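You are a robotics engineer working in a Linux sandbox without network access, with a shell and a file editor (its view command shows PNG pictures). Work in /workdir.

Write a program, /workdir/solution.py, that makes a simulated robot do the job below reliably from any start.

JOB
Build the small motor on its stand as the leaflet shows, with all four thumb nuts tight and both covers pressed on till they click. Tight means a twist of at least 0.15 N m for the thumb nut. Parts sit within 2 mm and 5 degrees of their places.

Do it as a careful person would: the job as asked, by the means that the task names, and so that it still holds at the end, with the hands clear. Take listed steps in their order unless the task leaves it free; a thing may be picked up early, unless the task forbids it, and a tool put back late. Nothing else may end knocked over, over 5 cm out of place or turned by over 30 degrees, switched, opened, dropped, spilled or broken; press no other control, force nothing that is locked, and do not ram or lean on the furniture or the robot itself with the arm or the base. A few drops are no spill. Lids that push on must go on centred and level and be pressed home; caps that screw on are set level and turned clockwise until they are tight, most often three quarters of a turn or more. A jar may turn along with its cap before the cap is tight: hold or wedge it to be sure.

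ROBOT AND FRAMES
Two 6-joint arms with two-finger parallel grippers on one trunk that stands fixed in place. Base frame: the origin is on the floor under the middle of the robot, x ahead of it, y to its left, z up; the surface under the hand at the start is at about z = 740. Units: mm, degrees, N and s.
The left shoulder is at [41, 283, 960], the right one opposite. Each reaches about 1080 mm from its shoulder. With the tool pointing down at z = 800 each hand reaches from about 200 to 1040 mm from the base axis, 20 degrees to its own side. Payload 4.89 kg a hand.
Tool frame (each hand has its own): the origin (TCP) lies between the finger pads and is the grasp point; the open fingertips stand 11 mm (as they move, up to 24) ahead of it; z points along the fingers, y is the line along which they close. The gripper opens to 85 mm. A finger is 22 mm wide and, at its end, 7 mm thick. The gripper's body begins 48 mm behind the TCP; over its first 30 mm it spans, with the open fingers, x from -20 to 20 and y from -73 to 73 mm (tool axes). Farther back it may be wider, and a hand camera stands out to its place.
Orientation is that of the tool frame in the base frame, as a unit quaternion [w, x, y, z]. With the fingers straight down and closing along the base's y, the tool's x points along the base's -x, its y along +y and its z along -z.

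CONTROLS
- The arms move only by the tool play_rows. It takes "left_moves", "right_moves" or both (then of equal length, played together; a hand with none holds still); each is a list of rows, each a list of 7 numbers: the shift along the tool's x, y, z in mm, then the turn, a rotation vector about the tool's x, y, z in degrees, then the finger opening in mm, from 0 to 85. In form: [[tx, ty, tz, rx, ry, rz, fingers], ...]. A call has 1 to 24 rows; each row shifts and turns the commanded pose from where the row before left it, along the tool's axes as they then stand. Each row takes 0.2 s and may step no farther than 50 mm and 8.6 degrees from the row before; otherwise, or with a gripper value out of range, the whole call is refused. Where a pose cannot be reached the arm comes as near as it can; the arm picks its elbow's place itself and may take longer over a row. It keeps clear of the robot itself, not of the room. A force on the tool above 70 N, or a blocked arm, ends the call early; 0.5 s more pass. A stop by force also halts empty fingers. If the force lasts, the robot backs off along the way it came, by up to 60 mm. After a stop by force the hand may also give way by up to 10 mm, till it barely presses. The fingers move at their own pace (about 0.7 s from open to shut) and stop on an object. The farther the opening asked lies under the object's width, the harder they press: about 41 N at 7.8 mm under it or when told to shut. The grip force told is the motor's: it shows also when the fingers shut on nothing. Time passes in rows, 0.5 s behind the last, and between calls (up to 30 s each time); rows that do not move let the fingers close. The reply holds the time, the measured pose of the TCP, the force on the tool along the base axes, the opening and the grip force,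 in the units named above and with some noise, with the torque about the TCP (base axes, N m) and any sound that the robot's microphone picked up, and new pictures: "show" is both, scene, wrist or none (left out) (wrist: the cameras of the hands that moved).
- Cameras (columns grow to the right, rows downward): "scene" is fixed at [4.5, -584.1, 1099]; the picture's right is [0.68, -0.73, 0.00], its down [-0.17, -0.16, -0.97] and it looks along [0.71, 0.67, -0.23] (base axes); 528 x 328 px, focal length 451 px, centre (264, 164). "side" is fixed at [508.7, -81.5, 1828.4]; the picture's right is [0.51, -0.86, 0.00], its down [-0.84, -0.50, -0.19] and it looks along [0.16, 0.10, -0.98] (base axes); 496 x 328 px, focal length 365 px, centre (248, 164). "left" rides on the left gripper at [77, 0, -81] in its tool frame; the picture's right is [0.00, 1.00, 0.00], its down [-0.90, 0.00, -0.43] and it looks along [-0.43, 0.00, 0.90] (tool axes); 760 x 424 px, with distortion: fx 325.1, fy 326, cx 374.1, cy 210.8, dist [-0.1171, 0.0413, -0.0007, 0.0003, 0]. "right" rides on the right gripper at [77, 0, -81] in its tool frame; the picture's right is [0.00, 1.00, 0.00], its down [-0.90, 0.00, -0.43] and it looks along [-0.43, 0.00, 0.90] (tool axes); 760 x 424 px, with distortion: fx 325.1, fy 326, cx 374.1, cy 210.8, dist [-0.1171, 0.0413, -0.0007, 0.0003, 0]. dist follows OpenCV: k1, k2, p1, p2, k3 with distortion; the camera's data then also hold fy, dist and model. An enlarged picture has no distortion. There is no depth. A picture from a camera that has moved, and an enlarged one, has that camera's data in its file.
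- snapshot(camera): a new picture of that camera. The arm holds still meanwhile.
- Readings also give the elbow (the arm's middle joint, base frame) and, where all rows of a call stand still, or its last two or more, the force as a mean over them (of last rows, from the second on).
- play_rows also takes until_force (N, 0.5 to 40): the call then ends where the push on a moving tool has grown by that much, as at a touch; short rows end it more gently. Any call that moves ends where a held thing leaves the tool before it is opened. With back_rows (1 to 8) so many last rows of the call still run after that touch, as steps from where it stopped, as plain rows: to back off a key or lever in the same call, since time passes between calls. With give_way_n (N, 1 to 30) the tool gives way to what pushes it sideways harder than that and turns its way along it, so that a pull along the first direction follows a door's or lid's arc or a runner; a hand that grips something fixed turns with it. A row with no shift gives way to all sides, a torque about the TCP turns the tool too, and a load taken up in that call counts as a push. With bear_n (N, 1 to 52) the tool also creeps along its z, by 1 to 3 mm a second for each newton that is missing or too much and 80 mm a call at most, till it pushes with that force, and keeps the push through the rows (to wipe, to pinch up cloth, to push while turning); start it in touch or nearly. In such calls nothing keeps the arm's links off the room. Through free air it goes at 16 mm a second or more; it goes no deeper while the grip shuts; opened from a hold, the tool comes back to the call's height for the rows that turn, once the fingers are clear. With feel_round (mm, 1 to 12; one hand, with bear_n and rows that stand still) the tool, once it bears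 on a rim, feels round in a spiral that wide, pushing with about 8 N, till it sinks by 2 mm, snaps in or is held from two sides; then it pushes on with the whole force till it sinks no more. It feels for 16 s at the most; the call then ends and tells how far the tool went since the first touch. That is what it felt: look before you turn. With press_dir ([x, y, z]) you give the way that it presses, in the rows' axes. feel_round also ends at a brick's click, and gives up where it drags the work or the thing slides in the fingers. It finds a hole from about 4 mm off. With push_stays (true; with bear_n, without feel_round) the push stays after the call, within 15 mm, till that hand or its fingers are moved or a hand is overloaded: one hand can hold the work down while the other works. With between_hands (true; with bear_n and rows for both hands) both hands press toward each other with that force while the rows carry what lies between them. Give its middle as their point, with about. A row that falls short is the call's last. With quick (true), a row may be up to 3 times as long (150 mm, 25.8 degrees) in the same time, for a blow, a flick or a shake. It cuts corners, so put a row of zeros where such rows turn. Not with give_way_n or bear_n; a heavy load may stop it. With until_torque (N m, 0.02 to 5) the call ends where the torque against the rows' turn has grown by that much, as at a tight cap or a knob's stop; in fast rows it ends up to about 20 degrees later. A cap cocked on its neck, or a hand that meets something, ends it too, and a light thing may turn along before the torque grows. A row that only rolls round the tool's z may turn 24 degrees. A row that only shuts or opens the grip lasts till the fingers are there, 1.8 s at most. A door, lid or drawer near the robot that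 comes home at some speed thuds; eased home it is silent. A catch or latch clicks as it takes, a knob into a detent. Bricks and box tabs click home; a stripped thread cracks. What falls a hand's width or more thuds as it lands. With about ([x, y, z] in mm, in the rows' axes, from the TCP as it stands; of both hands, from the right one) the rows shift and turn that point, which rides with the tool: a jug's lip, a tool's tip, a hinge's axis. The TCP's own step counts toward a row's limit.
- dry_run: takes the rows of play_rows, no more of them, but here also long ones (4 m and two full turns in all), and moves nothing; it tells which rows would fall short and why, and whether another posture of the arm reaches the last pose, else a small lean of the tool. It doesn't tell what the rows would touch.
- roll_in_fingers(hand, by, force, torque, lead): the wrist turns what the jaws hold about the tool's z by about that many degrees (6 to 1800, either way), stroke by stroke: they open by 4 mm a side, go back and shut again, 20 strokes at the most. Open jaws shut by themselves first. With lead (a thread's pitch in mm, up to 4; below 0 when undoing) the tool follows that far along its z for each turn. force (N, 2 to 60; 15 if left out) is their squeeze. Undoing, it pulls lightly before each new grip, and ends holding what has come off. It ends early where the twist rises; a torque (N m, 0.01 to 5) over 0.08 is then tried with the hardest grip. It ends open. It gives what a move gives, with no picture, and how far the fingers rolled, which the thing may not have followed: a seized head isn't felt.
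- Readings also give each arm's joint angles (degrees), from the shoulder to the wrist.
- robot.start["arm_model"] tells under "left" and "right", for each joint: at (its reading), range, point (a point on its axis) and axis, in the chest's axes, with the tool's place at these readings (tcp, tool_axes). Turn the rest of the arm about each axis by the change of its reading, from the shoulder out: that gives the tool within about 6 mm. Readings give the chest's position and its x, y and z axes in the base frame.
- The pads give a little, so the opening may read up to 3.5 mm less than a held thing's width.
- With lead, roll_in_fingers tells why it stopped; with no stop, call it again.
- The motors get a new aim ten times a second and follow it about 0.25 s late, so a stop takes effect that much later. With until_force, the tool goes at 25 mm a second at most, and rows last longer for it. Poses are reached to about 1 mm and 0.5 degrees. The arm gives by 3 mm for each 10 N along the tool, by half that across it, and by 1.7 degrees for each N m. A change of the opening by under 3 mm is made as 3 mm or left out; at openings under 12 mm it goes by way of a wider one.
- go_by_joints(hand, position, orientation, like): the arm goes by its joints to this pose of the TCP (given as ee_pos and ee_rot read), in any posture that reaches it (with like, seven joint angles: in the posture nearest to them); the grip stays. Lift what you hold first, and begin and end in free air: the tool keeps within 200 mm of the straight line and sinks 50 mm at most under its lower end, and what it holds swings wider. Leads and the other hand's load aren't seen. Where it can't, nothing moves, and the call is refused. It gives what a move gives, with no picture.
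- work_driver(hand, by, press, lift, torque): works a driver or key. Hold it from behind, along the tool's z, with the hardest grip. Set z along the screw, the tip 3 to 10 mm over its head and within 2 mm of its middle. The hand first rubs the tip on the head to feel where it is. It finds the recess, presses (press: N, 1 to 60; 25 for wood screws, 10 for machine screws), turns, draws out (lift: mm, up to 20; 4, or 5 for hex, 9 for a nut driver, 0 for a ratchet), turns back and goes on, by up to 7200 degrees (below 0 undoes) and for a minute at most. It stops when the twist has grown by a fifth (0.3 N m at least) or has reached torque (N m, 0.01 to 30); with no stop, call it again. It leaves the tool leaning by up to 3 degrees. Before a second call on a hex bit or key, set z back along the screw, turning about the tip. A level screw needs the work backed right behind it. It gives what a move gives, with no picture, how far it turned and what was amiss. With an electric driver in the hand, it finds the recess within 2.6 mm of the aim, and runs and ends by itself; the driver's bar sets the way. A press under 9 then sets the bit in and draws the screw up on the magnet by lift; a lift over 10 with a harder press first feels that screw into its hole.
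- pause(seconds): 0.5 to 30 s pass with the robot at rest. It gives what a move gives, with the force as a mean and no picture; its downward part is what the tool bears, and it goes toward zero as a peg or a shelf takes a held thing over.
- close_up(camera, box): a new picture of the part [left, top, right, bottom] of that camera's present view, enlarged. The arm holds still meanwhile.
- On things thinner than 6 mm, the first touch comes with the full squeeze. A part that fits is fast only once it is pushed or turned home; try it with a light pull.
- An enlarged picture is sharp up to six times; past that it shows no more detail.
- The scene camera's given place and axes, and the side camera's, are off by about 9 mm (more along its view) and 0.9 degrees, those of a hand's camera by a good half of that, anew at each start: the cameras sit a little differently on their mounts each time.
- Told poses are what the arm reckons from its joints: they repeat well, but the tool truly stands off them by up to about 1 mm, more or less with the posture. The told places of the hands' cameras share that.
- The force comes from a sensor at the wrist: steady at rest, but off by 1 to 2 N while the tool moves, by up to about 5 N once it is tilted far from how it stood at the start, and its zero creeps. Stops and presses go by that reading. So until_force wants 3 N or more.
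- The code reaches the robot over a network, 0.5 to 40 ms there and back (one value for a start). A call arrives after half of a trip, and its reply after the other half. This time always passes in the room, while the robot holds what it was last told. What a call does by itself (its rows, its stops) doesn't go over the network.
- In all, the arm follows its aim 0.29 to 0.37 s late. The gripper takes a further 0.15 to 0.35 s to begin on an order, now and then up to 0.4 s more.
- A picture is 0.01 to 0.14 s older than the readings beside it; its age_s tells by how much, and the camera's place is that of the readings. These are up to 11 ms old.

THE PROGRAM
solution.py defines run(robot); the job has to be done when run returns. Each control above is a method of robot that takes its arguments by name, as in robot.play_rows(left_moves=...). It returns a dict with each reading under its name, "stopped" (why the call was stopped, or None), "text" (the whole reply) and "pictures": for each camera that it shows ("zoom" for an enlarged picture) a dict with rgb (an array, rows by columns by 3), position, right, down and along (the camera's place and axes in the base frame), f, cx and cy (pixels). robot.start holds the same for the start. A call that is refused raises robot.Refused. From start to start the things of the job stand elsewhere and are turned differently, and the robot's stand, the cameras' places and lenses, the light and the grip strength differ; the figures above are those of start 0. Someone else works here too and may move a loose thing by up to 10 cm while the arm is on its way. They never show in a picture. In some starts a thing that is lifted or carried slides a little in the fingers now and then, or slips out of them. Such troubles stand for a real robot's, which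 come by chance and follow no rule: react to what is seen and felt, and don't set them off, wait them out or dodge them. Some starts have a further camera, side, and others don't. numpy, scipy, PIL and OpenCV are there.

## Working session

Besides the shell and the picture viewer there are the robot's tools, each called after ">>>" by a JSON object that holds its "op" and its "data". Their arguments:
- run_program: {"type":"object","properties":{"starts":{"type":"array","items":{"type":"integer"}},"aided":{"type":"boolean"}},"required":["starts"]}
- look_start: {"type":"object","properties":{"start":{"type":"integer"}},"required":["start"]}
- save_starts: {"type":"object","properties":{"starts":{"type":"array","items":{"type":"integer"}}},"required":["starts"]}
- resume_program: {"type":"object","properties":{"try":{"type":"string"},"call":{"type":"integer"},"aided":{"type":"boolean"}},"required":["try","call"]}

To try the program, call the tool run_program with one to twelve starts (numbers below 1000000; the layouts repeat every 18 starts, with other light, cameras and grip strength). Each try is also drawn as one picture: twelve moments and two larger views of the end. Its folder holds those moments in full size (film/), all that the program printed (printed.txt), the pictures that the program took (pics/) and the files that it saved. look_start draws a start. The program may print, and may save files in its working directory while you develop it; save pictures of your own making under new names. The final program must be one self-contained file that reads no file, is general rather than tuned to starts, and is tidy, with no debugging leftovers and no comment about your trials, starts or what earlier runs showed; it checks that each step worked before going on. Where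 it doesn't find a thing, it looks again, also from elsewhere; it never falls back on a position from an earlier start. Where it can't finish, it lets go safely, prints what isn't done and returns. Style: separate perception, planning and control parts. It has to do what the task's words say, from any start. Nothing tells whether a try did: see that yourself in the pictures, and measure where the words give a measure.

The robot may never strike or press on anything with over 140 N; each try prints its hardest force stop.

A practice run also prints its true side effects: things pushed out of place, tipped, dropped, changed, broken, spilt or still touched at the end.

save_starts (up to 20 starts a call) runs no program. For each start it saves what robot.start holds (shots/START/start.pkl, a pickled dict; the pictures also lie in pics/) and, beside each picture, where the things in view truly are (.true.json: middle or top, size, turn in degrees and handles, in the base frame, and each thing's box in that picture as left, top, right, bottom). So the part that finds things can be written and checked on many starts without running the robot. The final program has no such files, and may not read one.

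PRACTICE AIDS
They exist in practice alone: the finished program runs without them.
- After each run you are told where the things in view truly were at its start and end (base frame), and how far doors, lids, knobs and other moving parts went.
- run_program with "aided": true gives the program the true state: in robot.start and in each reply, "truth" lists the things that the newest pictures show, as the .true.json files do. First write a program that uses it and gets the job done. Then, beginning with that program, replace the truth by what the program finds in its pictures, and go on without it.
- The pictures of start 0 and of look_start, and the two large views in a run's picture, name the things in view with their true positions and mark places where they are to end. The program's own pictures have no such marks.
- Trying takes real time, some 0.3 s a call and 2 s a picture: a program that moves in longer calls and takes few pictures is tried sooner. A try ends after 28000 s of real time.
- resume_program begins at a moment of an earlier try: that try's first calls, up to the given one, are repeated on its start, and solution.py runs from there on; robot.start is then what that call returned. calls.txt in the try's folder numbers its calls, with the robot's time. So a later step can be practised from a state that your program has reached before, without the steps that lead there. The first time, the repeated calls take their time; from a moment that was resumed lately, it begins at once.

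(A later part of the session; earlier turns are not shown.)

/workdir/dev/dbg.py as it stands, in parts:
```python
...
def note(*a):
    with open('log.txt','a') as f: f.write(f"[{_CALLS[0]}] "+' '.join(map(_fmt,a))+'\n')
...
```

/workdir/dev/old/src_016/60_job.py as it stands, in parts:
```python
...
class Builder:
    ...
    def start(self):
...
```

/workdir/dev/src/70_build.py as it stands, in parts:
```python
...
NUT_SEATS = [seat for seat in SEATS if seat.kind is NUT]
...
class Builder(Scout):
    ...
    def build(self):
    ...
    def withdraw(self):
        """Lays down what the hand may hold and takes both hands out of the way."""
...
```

```bash
cd /workdir; du -sh . runs; cat /tmp/plan.txt | tail -40; ls runs; wc -l dev/src/*
```

```text
987M	.
12 (850, 200) bear:l4/22 stat:l22/33 bear:l14/15 slee:l4/21 slee:l8/35 nut:l4/11 nut:l22/25 whee:l14/19 t 53
6 (850, 200) bear:l4/20 roto:l22/16 shie:r36/34> slee:l4/19 slee:l14/25 nut:l4/10 cove:l22/19 t 52
4 (850, 0) bear:l8/24 stat:l4/10 roto:l8/9 bear:l30/40> shie:r4/12 slee:l4/20 slee:r4/20 nut:l4/11 nut:r4/11 cove:r4/9 t 60
10 (700, 50) bear:l4/20 t 100
8 (850, 100) bear:l4/22 roto:l22/16 bear:l36/41> shie:r14/17 slee:l4/21 slee:r22/28 nut:r4/10 nut:r14/17 nut:r36/33> whee:r14/19 cove:r14/16 t 87
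15 (850, 0) bear:l4/22 stat:l4/10 roto:l8/10 bear:l22/24 shie:r4/11 slee:l4/20 slee:r4/20 slee:r4/19 nut:r14/15 nut:r4/11 nut:r22/18 cove:r4/9 t 58
002_start0
003_start0
004_start0
005_start0
006_start0
007_start10
007_start3
008_start0
009_start0
010_start0
011_start0
012_start0
013_start1
013_start2
014_start1
015_start1
016_start1
016_start10
016_start13
016_start3
016_start5
017_start10
018_start10
019_start10
020_start0
020_start12
020_start14
020_start15
020_start16
020_start2
020_start4
020_start5
020_start6
020_start7
020_start8
020_start9
021_start0
021_start1
021_start10
021_start11
021_start13
021_start16
021_start17
021_start3
021_start5
021_start7
021_start8
021_start9
022_start0
022_start1
022_start10
022_start11
022_start2
022_start3
022_start4
022_start5
022_start6
022_start7
022_start8
022_start9
026_start12
026_start13
026_start14
026_start15
026_start16
026_start17
026_start2
026_start4
026_start5
026_start6
026_start8
026_start9
027_start10
027_start13
027_start4
   221 dev/src/10_geometry.py
   223 dev/src/20_models.py
   229 dev/src/30_vision.py
   273 dev/src/35_detect.py
   146 dev/src/36_fallen.py
   347 dev/src/40_planning.py
   180 dev/src/45_rescue.py
   257 dev/src/50_control.py
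   289 dev/src/60_scout.py
   333 dev/src/70_build.py
  2498 total
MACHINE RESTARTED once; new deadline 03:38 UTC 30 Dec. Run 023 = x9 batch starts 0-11
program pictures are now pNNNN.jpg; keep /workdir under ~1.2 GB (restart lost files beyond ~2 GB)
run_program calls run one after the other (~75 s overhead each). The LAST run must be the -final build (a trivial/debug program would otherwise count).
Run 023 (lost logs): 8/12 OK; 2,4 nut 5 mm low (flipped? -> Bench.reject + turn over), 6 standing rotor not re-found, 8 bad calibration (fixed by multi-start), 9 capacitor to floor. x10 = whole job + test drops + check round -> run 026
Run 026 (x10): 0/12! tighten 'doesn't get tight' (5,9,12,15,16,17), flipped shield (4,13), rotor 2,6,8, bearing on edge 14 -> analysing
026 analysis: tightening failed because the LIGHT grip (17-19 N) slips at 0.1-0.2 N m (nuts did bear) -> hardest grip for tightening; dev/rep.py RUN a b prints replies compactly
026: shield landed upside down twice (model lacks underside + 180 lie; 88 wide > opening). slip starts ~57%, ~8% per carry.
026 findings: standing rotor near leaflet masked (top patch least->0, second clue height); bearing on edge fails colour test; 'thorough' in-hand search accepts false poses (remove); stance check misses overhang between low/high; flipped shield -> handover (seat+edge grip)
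```

```bash
cd /workdir; rm -rf runs/027*/pics; cat dev/src/50_control* 
```

```text
# =================================================================================================
# Control: one arm with its gripper and camera
# =================================================================================================

STILL = np.zeros(6)


class Trouble(Exception):
    """A step went wrong in a way that may be put right."""


class Stuck(Exception):
    """The job can't go on."""


@dataclass
class Load:
    """A part in the fingers."""
    kind: Kind
    grip: Grip
    source: Pose  # where it was taken from
    gripped: Pose  # its pose in the tool frame when it was gripped, or when it last slid
    support: float  # how well its edges matched the picture then


class Arm:
    def __init__(self, robot, side):
        self.robot, self.side = robot, side
        self.lens = robot.start["pictures"][side]
        self.mount = Pose()  # the camera's true pose against its told one
        self.bias = np.zeros(3)  # the TCP as the camera's data tell it, against the arm's reading
        self.stand = None  # the stand as this arm sees it
        self.load = None
        self.snaps = 0  # how many snaps were heard
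        self.chance = np.random.default_rng(0)
        self.take(robot.start)
        self.opening = min(self.width, 85.0)
        self.view(self.lens)

    def take(self, reply):
        w, x, y, z = reply[f"{self.side}_ee_rot"]
        self.reading = Pose(reply[f"{self.side}_ee_pos"], Rotation.from_quat([x, y, z, w]).as_matrix())
        self.force = vec(*reply[f"{self.side}_ft_force"])
        self.torque = vec(*reply[f"{self.side}_wrist_torque"])
        self.width = reply[f"{self.side}_width"]
        self.snaps += any(sound in reply["text"].partition("heard:")[2] for sound in ("snap", "click"))
        return reply

    @property
    def tool(self):
        return self.reading.shifted(self.bias)

    @property
    def level(self):
        """The bench top's height as this arm sees it."""
        return self.stand.p[2] - STAND_HEIGHT

    def above(self, tool):
        return self.tool.p[2] - tool.p[2]

    # ---- moving

    def play(self, rows, **options):
        """Plays rows of shift, turn and perhaps opening; returns why they were stopped, or None."""
        for first in range(0, len(rows), 24):
            moves = [[float(v) for v in (*row, self.opening)[:7]] for row in rows[first:first + 24]]
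            stopped = self.take(self.robot.play_rows(**{f"{self.side}_moves": moves}, **options))["stopped"]
            if self.load and (self.width < self.load.grip.width - 6 or "left the tool" in (stopped or "")):
                self.load = None
                raise Trouble("it slipped out of the fingers")
            if stopped:
                return stopped
        return None

    def wait(self, rows=2, **options):
        return self.play([STILL] * rows, **options)

    def move(self, *targets, step=45.0, rest=1, **options):
        """Moves the tool through free air straight from target to target, by at most step mm a row."""
        here, rows = self.tool, []
        for target in targets:
            distance = np.linalg.norm(target.p - here.p)
            for pose in way(self.side, here, target, lambda swing: int(max(distance / step, swing / 8.4)) + 1):
                rows.append(row_between(here, pose))
                here = pose
        stopped = self.play(rows + [STILL] * rest, **options)
        if stopped and np.linalg.norm(self.tool.p - here.p) > 2.5:
            raise Trouble("something was in the way")

    def shift(self, shift, step=45.0, **options):
        """Shifts the commanded pose along the base axes, whatever the tool bears against."""
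        count = int(np.linalg.norm(shift) / step) + 1
        return self.play([np.concatenate([self.tool.R.T @ shift / count, np.zeros(3)])] * count, **options)

    def descend(self, target, clear):
        """Goes down to a target, and feels its way over the last so many mm."""
        if self.above(target) > clear + 10:
            self.move(target.raised(clear), step=30, rest=0)
        self.move(target, step=5, until_force=8)

    def rise(self):
        if self.tool.p[2] < HOVER_Z - 3:
            self.shift(UP * (HOVER_Z - self.tool.p[2]), 30)

    def settle(self, target, within=0.35, tries=6):
        """The joints move in small steps, so the tool is nudged until it happens to stand close enough."""
        for k in range(tries):
            miss = target.p - self.tool.p
            twist = turn_vector(self.tool.R.T @ target.R)
            if np.linalg.norm(miss) > 6 or np.linalg.norm(twist) > 4:
                raise Trouble("the arm doesn't get there")
            if np.hypot(*miss[:2]) < within and abs(miss[2]) < 1.0 and np.linalg.norm(twist) < 0.4:
                return
            gain, dither = (1.0, 0.0) if k == 0 else (0.6, 0.06)
            twist = gain * twist + dither * self.chance.normal(size=3)
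            self.play([np.concatenate([gain * self.tool.R.T @ miss, twist])])

    def set_opening(self, opening, rest=0):
        self.opening, self.load = float(np.clip(opening, 0, 85)), None
        self.wait(1 + rest)

    def grasp(self, grip, pose, standing):
        """Shuts the fingers on a part, and sees how it lies between them."""
        kind = grip.kind
        self.set_opening(0)
        note(" shut", self.width, self.force, self.tool.p - grip.tool(pose).p)
        if abs(self.width - grip.width) > 3.5:
            self.set_opening(grip.opening)
            raise Trouble("the fingers missed it")
        held = self.tool.inverse() @ pose
        held = kind.around(held.apply(kind.middle) * (1, 0, 1) + (0, grip.aside, 0), squared(held.R, 1, kind in BOXES))
        spread = (1, 0.3, 0.4, 0, 0, 1.5 * bool(kind.period)) if standing else (1.2, 0.3, 1.2, 0, 1, 0)
        fit = fit_in_hand(self.look_at(hull(kind, self.tool @ held), 10), kind, held, grip.pivot, spread)
        note(" gripped", fit.values, fit.support, fit.count)
        grip.held = fit.pose
        self.load = Load(kind, grip, pose, fit.pose, fit.support)

    # ---- working by feel

    def lower(self, distance, step, force):
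        """Goes straight down; returns whether it met something with that force."""
        return self.shift(-UP * distance, step, until_force=force) is not None

    def slide_home(self, tool, seat, feel_round):
        """Lowers the load from over its seat's entry, pushing a little harder where it catches; is it home?"""
        forces = list(seat.pushes)
        floor = seat.rest - (5 if seat.firm else 0)
        for height, step in ((max(seat.entry - 3, floor), 1.5), (seat.rest + 3, 4.0), (floor, 1.5)):
            while self.above(tool) > height + 0.8 and self.lower(self.above(tool) - height, step, forces[0]):
                note("   touch", forces[0], self.tool.p - tool.p, self.force)
                if self.above(tool) < seat.rest + seat.slack:
                    return self.above(tool) > seat.rest - 3
                if len(forces) > 1:
                    forces.pop(0)
                elif feel_round:
                    feel_round = False
                    self.wait(3, bear_n=8, feel_round=3, press_dir=[float(v) for v in -self.tool.R[2]])
                    note("   felt round", self.tool.p - tool.p, self.force)
                else:
                    return False
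            note("   stage", height, self.tool.p - tool.p, self.force)
        return seat.rest - 3 < self.above(tool) < seat.rest + seat.slack

    def press(self, limit, through=None):
        """Presses straight down, harder step by step, till something snaps or the push has reached the limit.

        Where two fingertips bear apart, the hand rolls so that their push goes through the given point.
        """
        free_force, free_torque, snaps, steps = self.force, self.torque, self.snaps, [STILL]
        R = self.tool.R
        self.lower(18, 1.5, 4)
        for _ in range(16):
            force, torque = self.force - free_force, self.torque - free_torque
            note("   press", force, torque, self.tool.p, self.snaps - snaps)
            if self.snaps > snaps or force[2] > limit - 2:
                break
            push = UP * min(max(force[2], 0) + 11, limit)
            roll = 0.0 if through is None else 1.6 * (torque - np.cross(through - self.tool.p, push) / 1000) @ R[:, 0]
            steps.append(vec(*R.T @ ((force - push) * (0.12, 0.12, 0.36)), np.clip(roll, -2, 2), 0, 0))
            self.play(steps[-1:])
        lowest = self.tool
        self.play([-np.sum(steps, 0) / 3] * 3)
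        return lowest

    def screw(self, stroke, angle, step, twist, hard):
        """Turns a nut clockwise, swing by swing; returns whether it withstood so many N m.

        A light grip does for a nut that runs free, but slides round one that bears.
        """
        wide = self.opening
        for swing in stroke.swings(angle, step):
            free, yaw = self.torque[2], hand_yaw(self.tool.R)
            self.set_opening(0 if hard else stroke.grip.width - 3.5)
            if abs(self.width - stroke.grip.width) > 3:
                self.set_opening(wide)
                raise Trouble("the fingers missed it")
            stopped = self.play(stroke.rows(swing, step), until_torque=min(twist, 0.18))
            note("   swing", swing, "yaw", hand_yaw(self.tool.R), stopped and stopped[:14], self.force, self.torque, free, self.width)
            if stopped and any(self.twist_on(stroke) - free > twist for _ in range(8)):
                self.set_opening(wide)
                return True
            self.opening = wide
            self.play([STILL] + stroke.rows(-max(wrap(yaw - hand_yaw(self.tool.R) - 170) + 170, 0.1), 24.0))
        return False

    def twist_on(self, stroke):
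        """Turns a little farther and tells the twist that then stays."""
        self.play(stroke.rows(2.5, 2.5))
        note("   on", self.force, self.torque)
        return self.torque[2]

    def comes_off(self):
        """Whether what lies between the fingers follows a light pull; it is left where it was."""
        wide, start = self.opening, self.tool
        self.set_opening(0)
        fast = self.shift(UP * 4, 0.5, until_force=4)
        self.move(start, step=2)
        self.set_opening(wide)
        return not fast

    # ---- looking

    def view(self, picture):
        view = View(picture, self.mount)
        view.tool = view.told @ CAMERA_MOUNT.inverse()
        view.screens = [(Shape([], hand_solids(self.width)[:8]), view.tool)]
        self.bias = view.tool.p - self.reading.p
        return view

    def snapshot(self):
        return self.view(self.robot.snapshot(camera=self.side)["pictures"][self.side])

    def close_up(self, box):
        return self.view(self.robot.close_up(camera=self.side, box=[int(v) for v in box])["pictures"]["zoom"])

    def overview(self):
        return self.close_up((140, 0, 620, 268))

    def present_view(self):
        """The camera as it now stands, without a new picture."""
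        view = View(self.lens)
        view.pose = self.tool @ CAMERA_MOUNT @ self.mount
        return view

    def faces(self, point):
        view = self.present_view()
        return view.shows(view.project(point), 15)

    def look_at(self, points, margin=6.0):
        """An enlarged picture that shows these points and so many mm around them."""
        view = self.present_view()
        pixels, size = view.project(points), vec(*view.rgb.shape[1::-1])
        low, high = pixels.min(0), pixels.max(0)
        share = np.clip(((high - low + 2 * margin * view.scale(np.mean(points, 0))) / size).max(), 1 / 5.5, 0.95)
        corner = np.clip((low + high - share * size) / 2, 0, size - share * size)
        return self.close_up([*corner, *(corner + share * size)])
```

```bash
cd /workdir; cat dev/src/70_build*
```

```text
# =================================================================================================
# The job: building the motor
# =================================================================================================

NUDGES = [(0, 0), (0, 0), (0.8, 0), (-0.8, 0), (0, 0.8), (0, -0.8)]  # aims tried in turn for a part that catches
NUT_SEATS = [seat for seat in SEATS if seat.kind is NUT]
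NUT_TRAVEL = 4.75  # from the start of its thread to where a nut bears
ROUNDS = [(0.1, 10.0), (0.23, 4.0)]  # the nuts are tightened crosswise: N m, and degrees a row
MOST_MOVES = 24  # of parts, to fill one seat


class Builder(Scout):
    def __init__(self, robot):
        super().__init__(robot)
        self.mishaps = (Trouble, robot.Refused, ValueError)
        self.chance = np.random.default_rng(0)
        self.moves = 0  # made for the seat at hand
        self.to_do = []  # (what it is, how often it is tried, the step, its details)
        for seat in SEATS:
            self.to_do.append((f"fit the {seat.kind.name}", 12, self.fill, (seat,)))
            if seat is NUT_SEATS[-1]:
                self.to_do += [("tighten the thumb nuts", 8, self.tighten, (nut, twist, step))
                               for twist, step in ROUNDS for nut in NUT_SEATS]

    # ---- taking a part and putting it down

    def close_in(self, plan):
        """Brings the open fingers down round a part, looking at it on the way; returns its pose."""
        grip, kind = plan.grip, plan.part.kind
        arm = self.hover(grip.side, grip.over(plan.source), grip.opening)
        pose = plan.source.raised(arm.level - TABLE_Z)
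        for margin, reach, least in ((30, 5.0, 0.4), (12, 2.0, 0.3)):
            if arm.faces(pose.apply(kind.middle)):
                view = among(arm.look_at(hull(kind, pose), margin), self.bench.obstacles(plan.part))
                fit = fit_on_bench([view], kind, pose, reach)
                note(" on bench", fit.pose, fit.support, fit.count)
                if fit.support < (least if plan.part.stands else 0.7 * least):
                    raise Trouble("it isn't where it was")
                pose = fit.pose
            if arm.above(grip.over(pose)) > 3:
                arm.descend(grip.over(pose), max(75 - kind.height, 20))
        if grip.opening - grip.width < 8:
            arm.settle(grip.over(pose))
        arm.move(grip.tool(pose), step=5, rest=0, until_force=6)
        return pose

    def pick(self, plan):
        note("plan", plan.part.kind, "FITS" if plan.fits else "LAYS", plan.grip.side, "lean", plan.grip.lean, "width", plan.grip.width, "depth", plan.grip.depth, "tilt", plan.source.tilt, plan.goal.tilt, plan.grip.tool(plan.source), plan.grip.tool(plan.goal), plan.cost)
        try:
            self.arms[plan.grip.side].grasp(plan.grip, self.close_in(plan), plan.part.stands)
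        except Trouble:
            self.bench.letdowns.append(plan.part.middle)
            raise
        finally:
            self.bench.loose.remove(plan.part)

    def carry(self, goal):
        """Lifts the load over all that stands about and brings it above the goal."""
        arm, grip = self.arm, self.arm.load.grip
        arm.move(grip.aloft(arm.tool @ grip.held), grip.aloft(goal), step=30)
        return self.see_load()

    def let_go(self):
        self.arm.set_opening(self.arm.width + 8)
        self.arm.rise()

    def set_down(self, goal):
        """Lays the load on the bench; if it has been turned over on the way, looks how it lies now."""
        arm, load, bench = self.arm, self.arm.load, self.bench
        self.carry(goal)
        goal = laid(load.grip, goal.R, vec(*goal.apply(load.kind.middle)[:2], arm.level))
        tool, middle = load.grip.tool(goal), goal.apply(load.kind.middle)
        try:
            arm.descend(tool.raised(6), 70)
            arm.lower(12, 1.5, 4)
            note(" set down", arm.tool.p - tool.p, arm.force)
            if arm.above(tool) > 4:
                raise Trouble("something was in the way")
        except Trouble:
            bench.letdowns.append(middle)
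            raise
        self.let_go()
        if max(goal.tilt, load.source.tilt) < 1:
            bench.loose.append(Part(load.kind, upright((*goal.p[:2], TABLE_Z), goal.yaw), 1.0))
        elif not self.inspect(load.kind, middle, up=goal.R[:, 2] + UP / 3 if load.kind is NUT else UP):
            self.seek(middle)

    def put_away(self):
        """Frees the hand: lays the load down at a free place, or else where it came from."""
        load, bench = self.arm.load, self.bench
        goal = plan_laying(load.grip, load.source.R, self.arm.tool @ load.grip.held, bench.stand, bench.obstacles(),
                           lambda pose: not bench.letdowns_near(pose.p, 50))
        self.set_down(goal or load.source)

    def hand_over(self, plan):
        """Holds the load out to the other hand, which turns it the rest of the way and lays it down."""
        giver, taker, back = self.arm, self.arms[plan.taker.side], Pose(-90 * UP)
        out = plan.grip.tool(plan.goal)
        plumb = Pose(out.p, hand_down(hand_yaw(out.R)))
        giver.move(plan.grip.aloft(giver.tool @ plan.grip.held), plumb, out, step=30)
        self.see_load()
        pose = (giver.tool @ plan.grip.held).shifted(taker.stand.p - giver.stand.p)
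        tool, taker.opening = plan.taker.tool(pose), plan.taker.opening
        try:
            taker.move(tool @ back, tool @ Pose(-22 * UP))
            taker.settle(tool @ Pose(-22 * UP), 1.0)
            taker.move(tool, step=3, until_force=6)
            taker.grasp(plan.taker, pose, False)
            giver.set_opening(giver.width + 14)
            self.arm = taker
        finally:
            idle = giver if self.arm is taker else taker
            idle.move(idle.tool @ back, step=15)
            self.park(idle)
        taker.move(plumb, step=30)
        taker.load.source = plan.taker.kind.around(plan.part.middle, plumb.R @ plan.taker.held.R)
        self.put_away()

    # ---- bringing a part to its seat

    def put_in(self, seat, yaw):
        """Brings the load to its seat and feels it home; returns False for a nut that slides past its thread."""
        arm, grip, stand = self.arm, self.arm.load.grip, self.arm.stand
        slid = self.carry(seat.pose(stand, yaw))
        for attempt, nudge in enumerate(NUDGES):
            if slid and stance_cost(grip, seat.pose(self.bench.stand, yaw).raised(seat.rest), self.bench.obstacles(),
                                    min(grip.width + 8, 85), least=0.5) is None:
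                raise Trouble("it has slid in the fingers")
            if attempt == 0:
                stand = self.see_motor(stand)
            arm.descend(grip.tool(seat.pose(stand, yaw)).raised(seat.entry + 10), 25)
            slid = self.see_load()
            stand = self.see_motor(stand)
            tool = grip.tool(seat.pose(stand, yaw)).shifted((*nudge, 0))
            checkpoint(self, "over " + seat.kind.name)
            arm.move(tool.raised(seat.entry + 2.5), step=6, rest=0, until_force=6)
            arm.settle(tool.raised(seat.entry + 2.5))
            note(" above", arm.tool.p - tool.p, arm.force)
            home = arm.slide_home(tool, seat, feel_round=seat.firm and attempt > 0)
            if home or (seat.kind is NUT and arm.above(tool) < seat.rest):
                return home
            arm.shift(UP * (seat.entry + 10 - arm.above(tool)), 8)
        raise Trouble("it doesn't go home")

    def move_part(self, seat):
        """Moves one part: into the seat, or to the bench where that has to be done first."""
        bench = self.bench
        plan = plan_move(seat, bench, lambda: self.chance.random() * 2 * np.clip(self.moves - 3, 0, 6))
        if plan is None:
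            part = bench.likeliest(seat.kind)[0]
            bench.loose.remove(part)
            bench.letdowns.append(part.middle)
            self.seek(part.middle)
            return
        self.pick(plan)
        if plan.fits:
            home = self.put_in(seat, plan.goal.yaw - seat.pose(bench.stand).yaw)
            bench.fitted.append(seat)
            self.let_go()
            checkpoint(self, "let go " + seat.kind.name)
            if home:
                self.verify(seat)
            else:
                note("REJECT nut")
                bench.reject(seat)
        elif plan.taker:
            self.hand_over(plan)
        else:
            self.set_down(plan.goal)

    def place(self, seat):
        bench = self.bench
        while seat not in bench.fitted:
            self.moves += 1
            checkpoint(self, "move " + seat.kind.name)
            if self.moves > MOST_MOVES:
                raise Stuck(f"the {seat.kind.name} can't be brought to its place")
            if bench.likeliest(seat.kind):
                self.move_part(seat)
            else:
                self.seek(self.arm.tool.p, patience=6, least=0.35)
                if seat not in bench.fitted and not bench.likeliest(seat.kind):
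                    raise Stuck(f"the {seat.kind.name} isn't to be found")

    # ---- pressing and screwing

    def press_on(self, seat, limit):
        """Presses on a part's top with shut fingers; returns how far above its place it went."""
        bench = self.bench
        plan = plan_press(seat.pose(bench.stand).raised(seat.kind.height), self.sides(), bench.obstacles(seat))
        if plan is None:
            raise Trouble("no hand can press on it")
        grip, top = plan
        arm = self.hover(grip.side, grip.tool(top).raised(8), 0.0)
        tool = grip.tool(top.shifted(self.see_motor(arm.stand).p - bench.stand.p))
        arm.descend(tool.raised(seat.rest + 6), 15)
        height = arm.press(limit).p[2] - tool.p[2]
        note(" pressed to", height)
        arm.rise()
        return height

    def press_lid(self):
        """One finger presses the lid on while the other holds the loose end shield down."""
        plan = plan_lid_press(self.bench.stand, self.sides())
        if plan is None:
            raise Trouble("no hand can press on it")
        side, yaw, lean = plan
        stand = self.arms[side].stand
        tool = lid_press_pose(stand, yaw, lean)
        arm = self.hover(side, tool, 85.0)
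        arm.descend(tool.raised(10), 15)
        arm.press(66, stand.apply(0.66 * LID_POINT + 0.34 * RIM_POINT))
        arm.rise()
        note(" shield", fit_motor(arm.look_at(stand.apply(MOTOR_BOUNDS), 8), self.bench.fitted, stand, (3, 1, 2, 1, 4, 1)))

    def snap_on(self, seat):
        snaps = sum(arm.snaps for arm in self.arms.values())
        if seat.kind is LID:
            self.press_lid()
        else:
            self.press_on(seat, 55)
        height = self.see_seated(seat)
        if sum(arm.snaps for arm in self.arms.values()) == snaps and (height is None or height > 0.8):
            raise Trouble("it didn't click")

    def over_nut(self, seat):
        """Brings open fingers round a nut, at the beginning of their swing."""
        bench = self.bench
        stroke = plan_stroke(seat.pose(bench.stand).p, self.sides(), bench.obstacles(seat))
        if stroke is None:
            raise Trouble("no hand can turn it")
        note(" stroke", stroke.grip.side, stroke.grip.lean, stroke.first, stroke.last)
        grip, stand = stroke.grip, self.arms[stroke.grip.side].stand
        arm = self.hover(grip.side, grip.tool(upright(seat.pose(stand).p, stroke.first)).raised(12), grip.width + 9)
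        place = seat.pose(self.see_motor(stand))
        tool = grip.tool(upright(place.p, stroke.first))
        arm.descend(tool, 14)
        arm.settle(tool, 0.3, 8)
        return stroke, place

    def run_down(self, seat):
        """Turns a nut down till it nearly bears; one that bore alone would tip the end shield."""
        (stroke, place), gap = self.over_nut(seat), NUT_TRAVEL
        for _ in range(3):
            bears = self.arm.screw(stroke, 360 * (gap - 0.5) / PITCH, 24.0, 0.1, hard=False)
            seen = nut_gap(self.arm.look_at(hull(NUT, place.raised(1)), 8), place)
            if bears or seen is None or seen < 1.0:
                break
            gap = min(seen, NUT_TRAVEL)
        self.arm.rise()
        if seen is not None and seen > 1.8:
            raise Trouble("it doesn't run down its thread")

    def tighten(self, seat, twist, step):
        if seat not in self.bench.fitted:
            self.fill(seat)
        stroke, place = self.over_nut(seat)
        tight = self.arm.screw(stroke, 720, step, twist, hard=True)
        note(" gap", nut_gap(self.arm.look_at(hull(NUT, place), 8), place))
        if not tight and self.arm.comes_off():
            self.bench.reject(seat)
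        self.arm.rise()
        if not tight:
            raise Trouble("it doesn't get tight")

    # ---- the whole job

    def fill(self, seat):
        """Brings a part to its seat and does what it needs there."""
        if seat in self.bench.fitted:
            self.look_from(self.arm.side, seat.middle(self.bench.stand), 980)
            self.verify(seat)
        self.place(seat)
        if seat.kind in (LID, COVER):
            self.snap_on(seat)
        elif seat.kind is NUT:
            self.run_down(seat)
        elif seat.kind is BEARING and not seat.firm and self.press_on(seat, 15) > 2:
            raise Trouble("it sticks")

    def recover(self):
        """After a trouble: frees the hand and looks at how things now stand."""
        spot = self.arm.tool.p
        if self.arm.load:
            self.put_away()
        elif self.arm.opening < self.arm.width:
            self.let_go()
        self.seek(spot)

    def persist(self, tries, step, *details):
        """Does a step, and again after a trouble."""
        self.moves, self.bench.letdowns = 0, []
        for attempt in range(tries):
            try:
                if attempt:
                    self.recover()
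                return step(*details)
            except self.mishaps as mishap:
                note("TROUBLE", details[0].kind, mishap, "at", self.arm.tool.p, "" if isinstance(mishap, Trouble) else traceback.format_exc())
                checkpoint(self, "trouble")
                trouble = mishap
        raise Stuck(trouble)

    def build(self):
        self.get_ready()
        checkpoint(self, "ready")
        while self.to_do:
            _, tries, step, details = self.to_do[0]
            self.persist(tries, step, *details)
            checkpoint(self, "done " + self.to_do[0][0])
            self.to_do.pop(0)

    def withdraw(self):
        """Lays down what the hand may hold and takes both hands out of the way."""
        for _ in range(3):
            with contextlib.suppress(*self.mishaps):
                if self.arm.load:
                    self.put_away()
                for arm in self.arms.values():
                    self.park(arm)
                return


def run(robot):
    builder = Builder(robot)
    try:
        builder.build()
        print("The motor is built.")
    except (Stuck, *builder.mishaps) as trouble:
        print(f"Stopped: {trouble}. Not done: {', '.join(dict.fromkeys(step[0] for step in builder.to_do))}.")
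    builder.withdraw()
```

```bash
cd /workdir; cat dev/t_det.py; cat dev/x10.py; cat dev/build.py; ls shots | tr '\n' ' '; cat runs/027_start4/log.txt | cut -c1-200 | tail -30
```

```text
from lib import *
import time
R='/workdir/runs/008_start0/pics/'
ML=Pose((-2.21,-1.35,-3.19),turn(.32,-.28,-.21)); MR=Pose((-1.18,-.52,-.11),turn(.2,0,.12))
b=Bench(); b.stand=upright((750.4,100.5,784.4)); b.leaflet=upright((957.2,3.3,740),-4)
for f,M in (('057',MR),('061',MR),('066',ML),('070',ML),('073',ML),('077',ML)):
    v=View(loadpic(R+f+'_zoom.png'),M); v.screens=[hand_screen(v,85)]+b.fixtures()
    DEBUG.clear(); t=time.time(); ps=detect(v,KINDS+[POST]); print(f,time.time()-t)
    for d in DEBUG: print('  ',*[np.round(x,2) if not isinstance(x,str) else x for x in d], '*' if any(np.allclose(p.pose.p,d[1]) for p in ps) else '')
# the whole job; the test itself lets go of chosen parts part-way through their carry; a third round checks the nuts
DROPS={2:[STATOR,NUT,WHEEL],4:[SHIELD,NUT,LID],5:[NUT,NUT],6:[LID,ROTOR,NUT],8:[BEARING],9:[CAPACITOR,NUT],
 12:[ROTOR],13:[SHIELD,NUT],14:[COVER],15:[ROTOR],16:[SLEEVE],17:[BEARING,NUT]}
_put_in=Builder.put_in
def put_in(s,seat,yaw):
    arm=s.arm; grip=arm.load.grip
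    if seat.kind in s.drops and s.rng.random()<(1 if s.bench.wanted(seat.kind)==1 else 0.5):
        s.drops.remove(seat.kind)
        a=grip.aloft(arm.tool@grip.held); c=grip.aloft(seat.pose(arm.stand,yaw)); k=s.rng.integers(0,11)
        arm.move(a,*([way(arm.side,a,c,10)[k-1]] if k else []),step=30,rest=0)
        note('DROP',seat.kind,k,arm.tool.p); arm.set_opening(min(arm.width+25,85),rest=2)
        raise Trouble('dropped by the test')
    return _put_in(s,seat,yaw)
Builder.put_in=put_in
_ck=checkpoint
class _Late(Exception): pass
def checkpoint(b,name):
    _ck(b,name)
    if time.time()-_T0>LIMIT*60: raise _Late()
def main(b):
    if b.bench.stand is None:
        s=which(b); b.drops=list(DROPS.get(s,[])); b.rng=np.random.default_rng(s+SEED); b.get_ready(); checkpoint(b,'ready')
        b.to_do[-2:-2]=[('check',1,b.tighten,(nut,0.17,3.0)) for nut in NUT_SEATS]
    out=[]
    while b.to_do:
        name,tries,step,details=b.to_do[0]
        try: b.persist(tries,step,*details)
        except Stuck as e:
            note('STUCK',name,e); out.append((name,str(e)))
            if details[0].kind in (BEARING,STATOR,ROTOR,SHIELD,NUT) or b.arm.load: break
            if details[0] not in b.bench.fitted: b.bench.fitted.append(details[0])
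        b.to_do.pop(0); checkpoint(b,'done '+name)
    print(out); b.withdraw()
SEED=100; LIMIT=140
"""build.py [-final] [-ck FILE] tails...   lines holding only a note(...) call are dropped in the final build"""
import glob,sys,re,base64,ast
a=sys.argv[1:]
s=''.join(open(f).read() for f in sorted(glob.glob('/workdir/dev/src/*.py')))
if a[:1]==['-final']:
    drop=set()
    for n in ast.walk(ast.parse(s)):
        if isinstance(n,ast.Expr) and isinstance(n.value,ast.Call) and getattr(n.value.func,'id','') in('note','checkpoint'):
            drop|=set(range(n.lineno,n.end_lineno+1))
    s=''.join(l for k,l in enumerate(s.splitlines(True),1) if k not in drop)
else:
    ck=None
    if a[:1]==['-ck']: ck=open(glob.glob(a[1])[0],'rb').read(); a=a[2:]
    s+='\nCK=%r\n'%(ck and base64.b64encode(ck))
    for t in ['dbg']+a: s+='\n'+open(f'/workdir/dev/{t}.py').read()
open('/workdir/solution.py','w').write(s); compile(s,'s','exec')
0 1 10 11 12 13 14 15 16 17 2 3 4 5 6 7 8 9 [29] joint left <[-2.55 -1.08  6.14] r[ 0.54 -0.    0.08]> 0.89 <[848.73  -0.64 783.42] r[0. 0. 0.]>
[32] leaflet [233.6  51.2 -44.4] 16.50
[34] post <[918.29 188.77 740.  ] r[0.   0.   0.08]> parts ((thumb nut [ 709. -108.] 0.87) (thumb nut [681.  21.] 0.87) (encoder cover [ 730. -224.] 0.79) (thumb nut [ 807. -230.] 0.81) (spacer sleeve
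[34] CHECKPOINT ready real 194.06 cpu 45.46
[34] plan rear end shield LAYS right lean 0.00 width 41.00 depth 10.00 tilt 0.00 90.00 <[ 909.97 -147.68  775.51] r[ 0.    0.   21.92]> <[ 630.  100. 1000.] r[-46.72  80.93  46.72]> 3.60
[37]  on bench <[ 911.57 -146.98  741.47] r[ 0.    0.   21.99]> 0.66 583
[40]  on bench <[ 910.89 -146.88  741.47] r[ 0.    0.   22.02]> 0.66 465
[42]  shut 40.80 [-0.8  1.   2.7] [0.07 0.28 0.83]
[43]  gripped [-0.02 -0.02 -0.33  0.    0.    0.38] 0.68 370
[46]  load [ 0.01  0.07 -0.04 -0.07 -0.25  0.05] 0.62 370
[49]  shut 32.00 [-0.8 -2.7  5.3] [0.35 0.11 0.62]
[50]  gripped [ 1.21 -0.02  0.85  0.    0.75  0.  ] 0.74 389
[56]  load [ 0.06 -0.01  0.01  0.11 -0.01 -0.23] 0.81 388
[59]  set down [0.32 0.61 0.44] [-0.5 -0.5  0.5]
[68]  inspected rear end shield [678.73 279.36 750.28] 3 views (<[679.49 280.12 761.46] r[   0.01    0.14 -179.67]> 179.91 0.86 1923 True)
[68]   -> (<[679.5  280.14 762.5 ] r[   0.      0.   -179.67]> 180.00 False)
[68] CHECKPOINT flipped real 517.63 cpu 92.11
[68] NOW ((<[679.5  280.14 762.5 ] r[   0.      0.   -179.67]> 180.00))
[68] plan rear end shield LAYS left lean 0.00 width 31.00 depth 8.00 tilt 180.00 90.00 <[679.34 308.14 775.12] r[-0.    0.    0.33]> <[ 630. -100. 1000.] r[ 46.72  80.93 -46.72]> 2.41
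[70]  on bench <[679.14 280.02 761.52] r[   0.      0.   -179.71]> 0.84 610
[73]  on bench <[679.37 279.97 761.52] r[   0.      0.   -179.62]> 0.88 440
[75]  shut 32.00 [-0.1 -0.2  0.3] [ 0.57 -0.32 -0.49]
[76]  gripped [-0.34 -0.13  0.17  0.    0.41  0.  ] 0.76 381
[79]  load [ 0.18  0.01 -0.01  0.03  0.   -0.21] 0.80 381
[82]  shut 40.40 [1.  3.  1.3] [-0.06 -0.19 -0.4 ]
[83]  gripped [-0.46 -0.07  1.32  0.   -0.88  0.  ] 0.56 362
[89]  load [ 0.03  0.   -0.12  0.07 -0.19  0.12] 0.66 365
[92]  set down [ 0.43  0.23 -0.04] [-0.1  0.2  0.6]
[94] END ((<[678.84 219.36 740.  ] r[  0.     0.   179.97]> 0.00))
[95] END real 787.23 cpu 98.59
```

```bash
cd /workdir; cat > dev/x12.py <<'E'
# the whole job as it is; in some starts a third round checks that the nuts stay tight
_ck=checkpoint
class _Late(Exception): pass
def checkpoint(b,name):
    _ck(b,name)
    if time.time()-_T0>LIMIT*60: raise _Late()
def main(b):
    if b.bench.stand is None and int(abs(b.robot.start['left_ee_pos'][0])*10+.5)%3==0:
        b.to_do[-2:-2]=[('check',1,b.tighten,(nut,0.17,3.0)) for nut in NUT_SEATS]
    try:
        b.build(); print('built')
    except Stuck as e:
        note('STUCK',b.to_do[0][0],e); print('STUCK',b.to_do[0][0],e)
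    b.withdraw()
LIMIT=190
E
cat dev/dbg.py | head -70; cp -r dev/src dev/old/src_028; python dev/build.py x12; rm -rf runs/00[2-9]* runs/01[0-5]*; du -sh .
```

```text
import pickle, io, base64, time, zlib, traceback
np.set_printoptions(precision=2,suppress=True,linewidth=200)
_LOG=[]; _CALLS=[0]; _T0=time.time(); _REC=[]; _B=[None]
def _fmt(x):
    if isinstance(x,Pose): return f"<{x.p} r{turn_vector(x.R) if x.R[2,2]>0 else turn_vector(x.R@hand_down().T)}>"
    if isinstance(x,(float,np.floating)): return f"{x:.2f}"
    if isinstance(x,(list,tuple)): return '('+' '.join(map(_fmt,x))+')'
    if isinstance(x,Kind): return x.name
    return str(x)
def note(*a):
    with open('log.txt','a') as f: f.write(f"[{_CALLS[0]}] "+' '.join(map(_fmt,a))+'\n')
def _named(): return {**{('k',k.name):k for k in KINDS+[POST]},**{('s',i):s for i,s in enumerate(SEATS)}}
class _P(pickle.Pickler):
    def persistent_id(self,o):
        if isinstance(o,_Robot): return ('robot',)
        if isinstance(o,type) and o.__name__=='Refused': return ('refused',)
        if isinstance(o,(Kind,Seat)):
            for k,v in _named().items():
                if v is o: return k
        if isinstance(o,np.ndarray) and o.size>100000: return ('img',o.shape)
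class _U(pickle.Unpickler):
    def persistent_load(self,k): return self.robot if k[0]=='robot' else self.robot.Refused if k[0]=='refused' else np.zeros(k[1],'u1') if k[0]=='img' else _named()[k]
    def find_class(self,m,n): return globals()[n] if n in globals() and not m.startswith('numpy') else super().find_class(m,n)
def checkpoint(b,name):
    import sys,types
    m=sys.modules.get(Pose.__module__)
    if m is None or getattr(m,'Pose',None) is not Pose:
        m=types.ModuleType(Pose.__module__); m.__dict__.update(globals()); sys.modules[Pose.__module__]=m
    f=io.BytesIO(); _P(f).dump((_CALLS[0],b)); open(f'ck_{_CALLS[0]:04d}.pkl','wb').write(zlib.compress(f.getvalue()))
    note('CHECKPOINT',name,'real',time.time()-_T0,'cpu',time.process_time())
class _Robot:
    def __init__(s,r): s._r=r; s.start=r.start; s.Refused=r.Refused
    def __getattr__(s,n):
        f=getattr(s._r,n)
        def call(**k):
            t0=time.time(); r=f(**k); _CALLS[0]+=1
            with open('replies.txt','a') as o:
                o.write(f"[{_CALLS[0]}] {n} real={time.time()-t0:.1f} "+' '.join(f"{a}={(str(len(v))+'x'+str(np.round(np.sum(v,0)[:6],2))+str(v[-1][6])) if a.endswith('moves') else v}" for a,v in k.items())+'\n'+'\n'.join('    '+l for l in r.get('text','').splitlines() if not any(w in l for w in('joint angles','elbow','chest')))+'\n')
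            for c,p in (r.get('pictures') or {}).items():
                cv2.imwrite(f'p{_CALLS[0]:04d}.jpg',p['rgb'][...,::-1],[1,94,cv2.IMWRITE_JPEG_SAMPLING_FACTOR,cv2.IMWRITE_JPEG_SAMPLING_FACTOR_444]); _REC.append(0)
                pickle.dump({**{a:b for a,b in p.items() if a!='rgb'},'truth':r.get('truth')},open(f'p{_CALLS[0]:04d}.cam','wb'))
            return r
        return call
def run(robot):
    r=_Robot(robot)
    if CK:
        u=_U(io.BytesIO(zlib.decompress(base64.b64decode(CK)))); u.robot=r; _CALLS[0],b=u.load()
    else: b=Builder(r)
    try: main(b)
    except Exception: note(traceback.format_exc()); print(traceback.format_exc()[-1500:])
    note('END real',time.time()-_T0,'cpu',time.process_time())
def main(b): b.build()
830M	.
```

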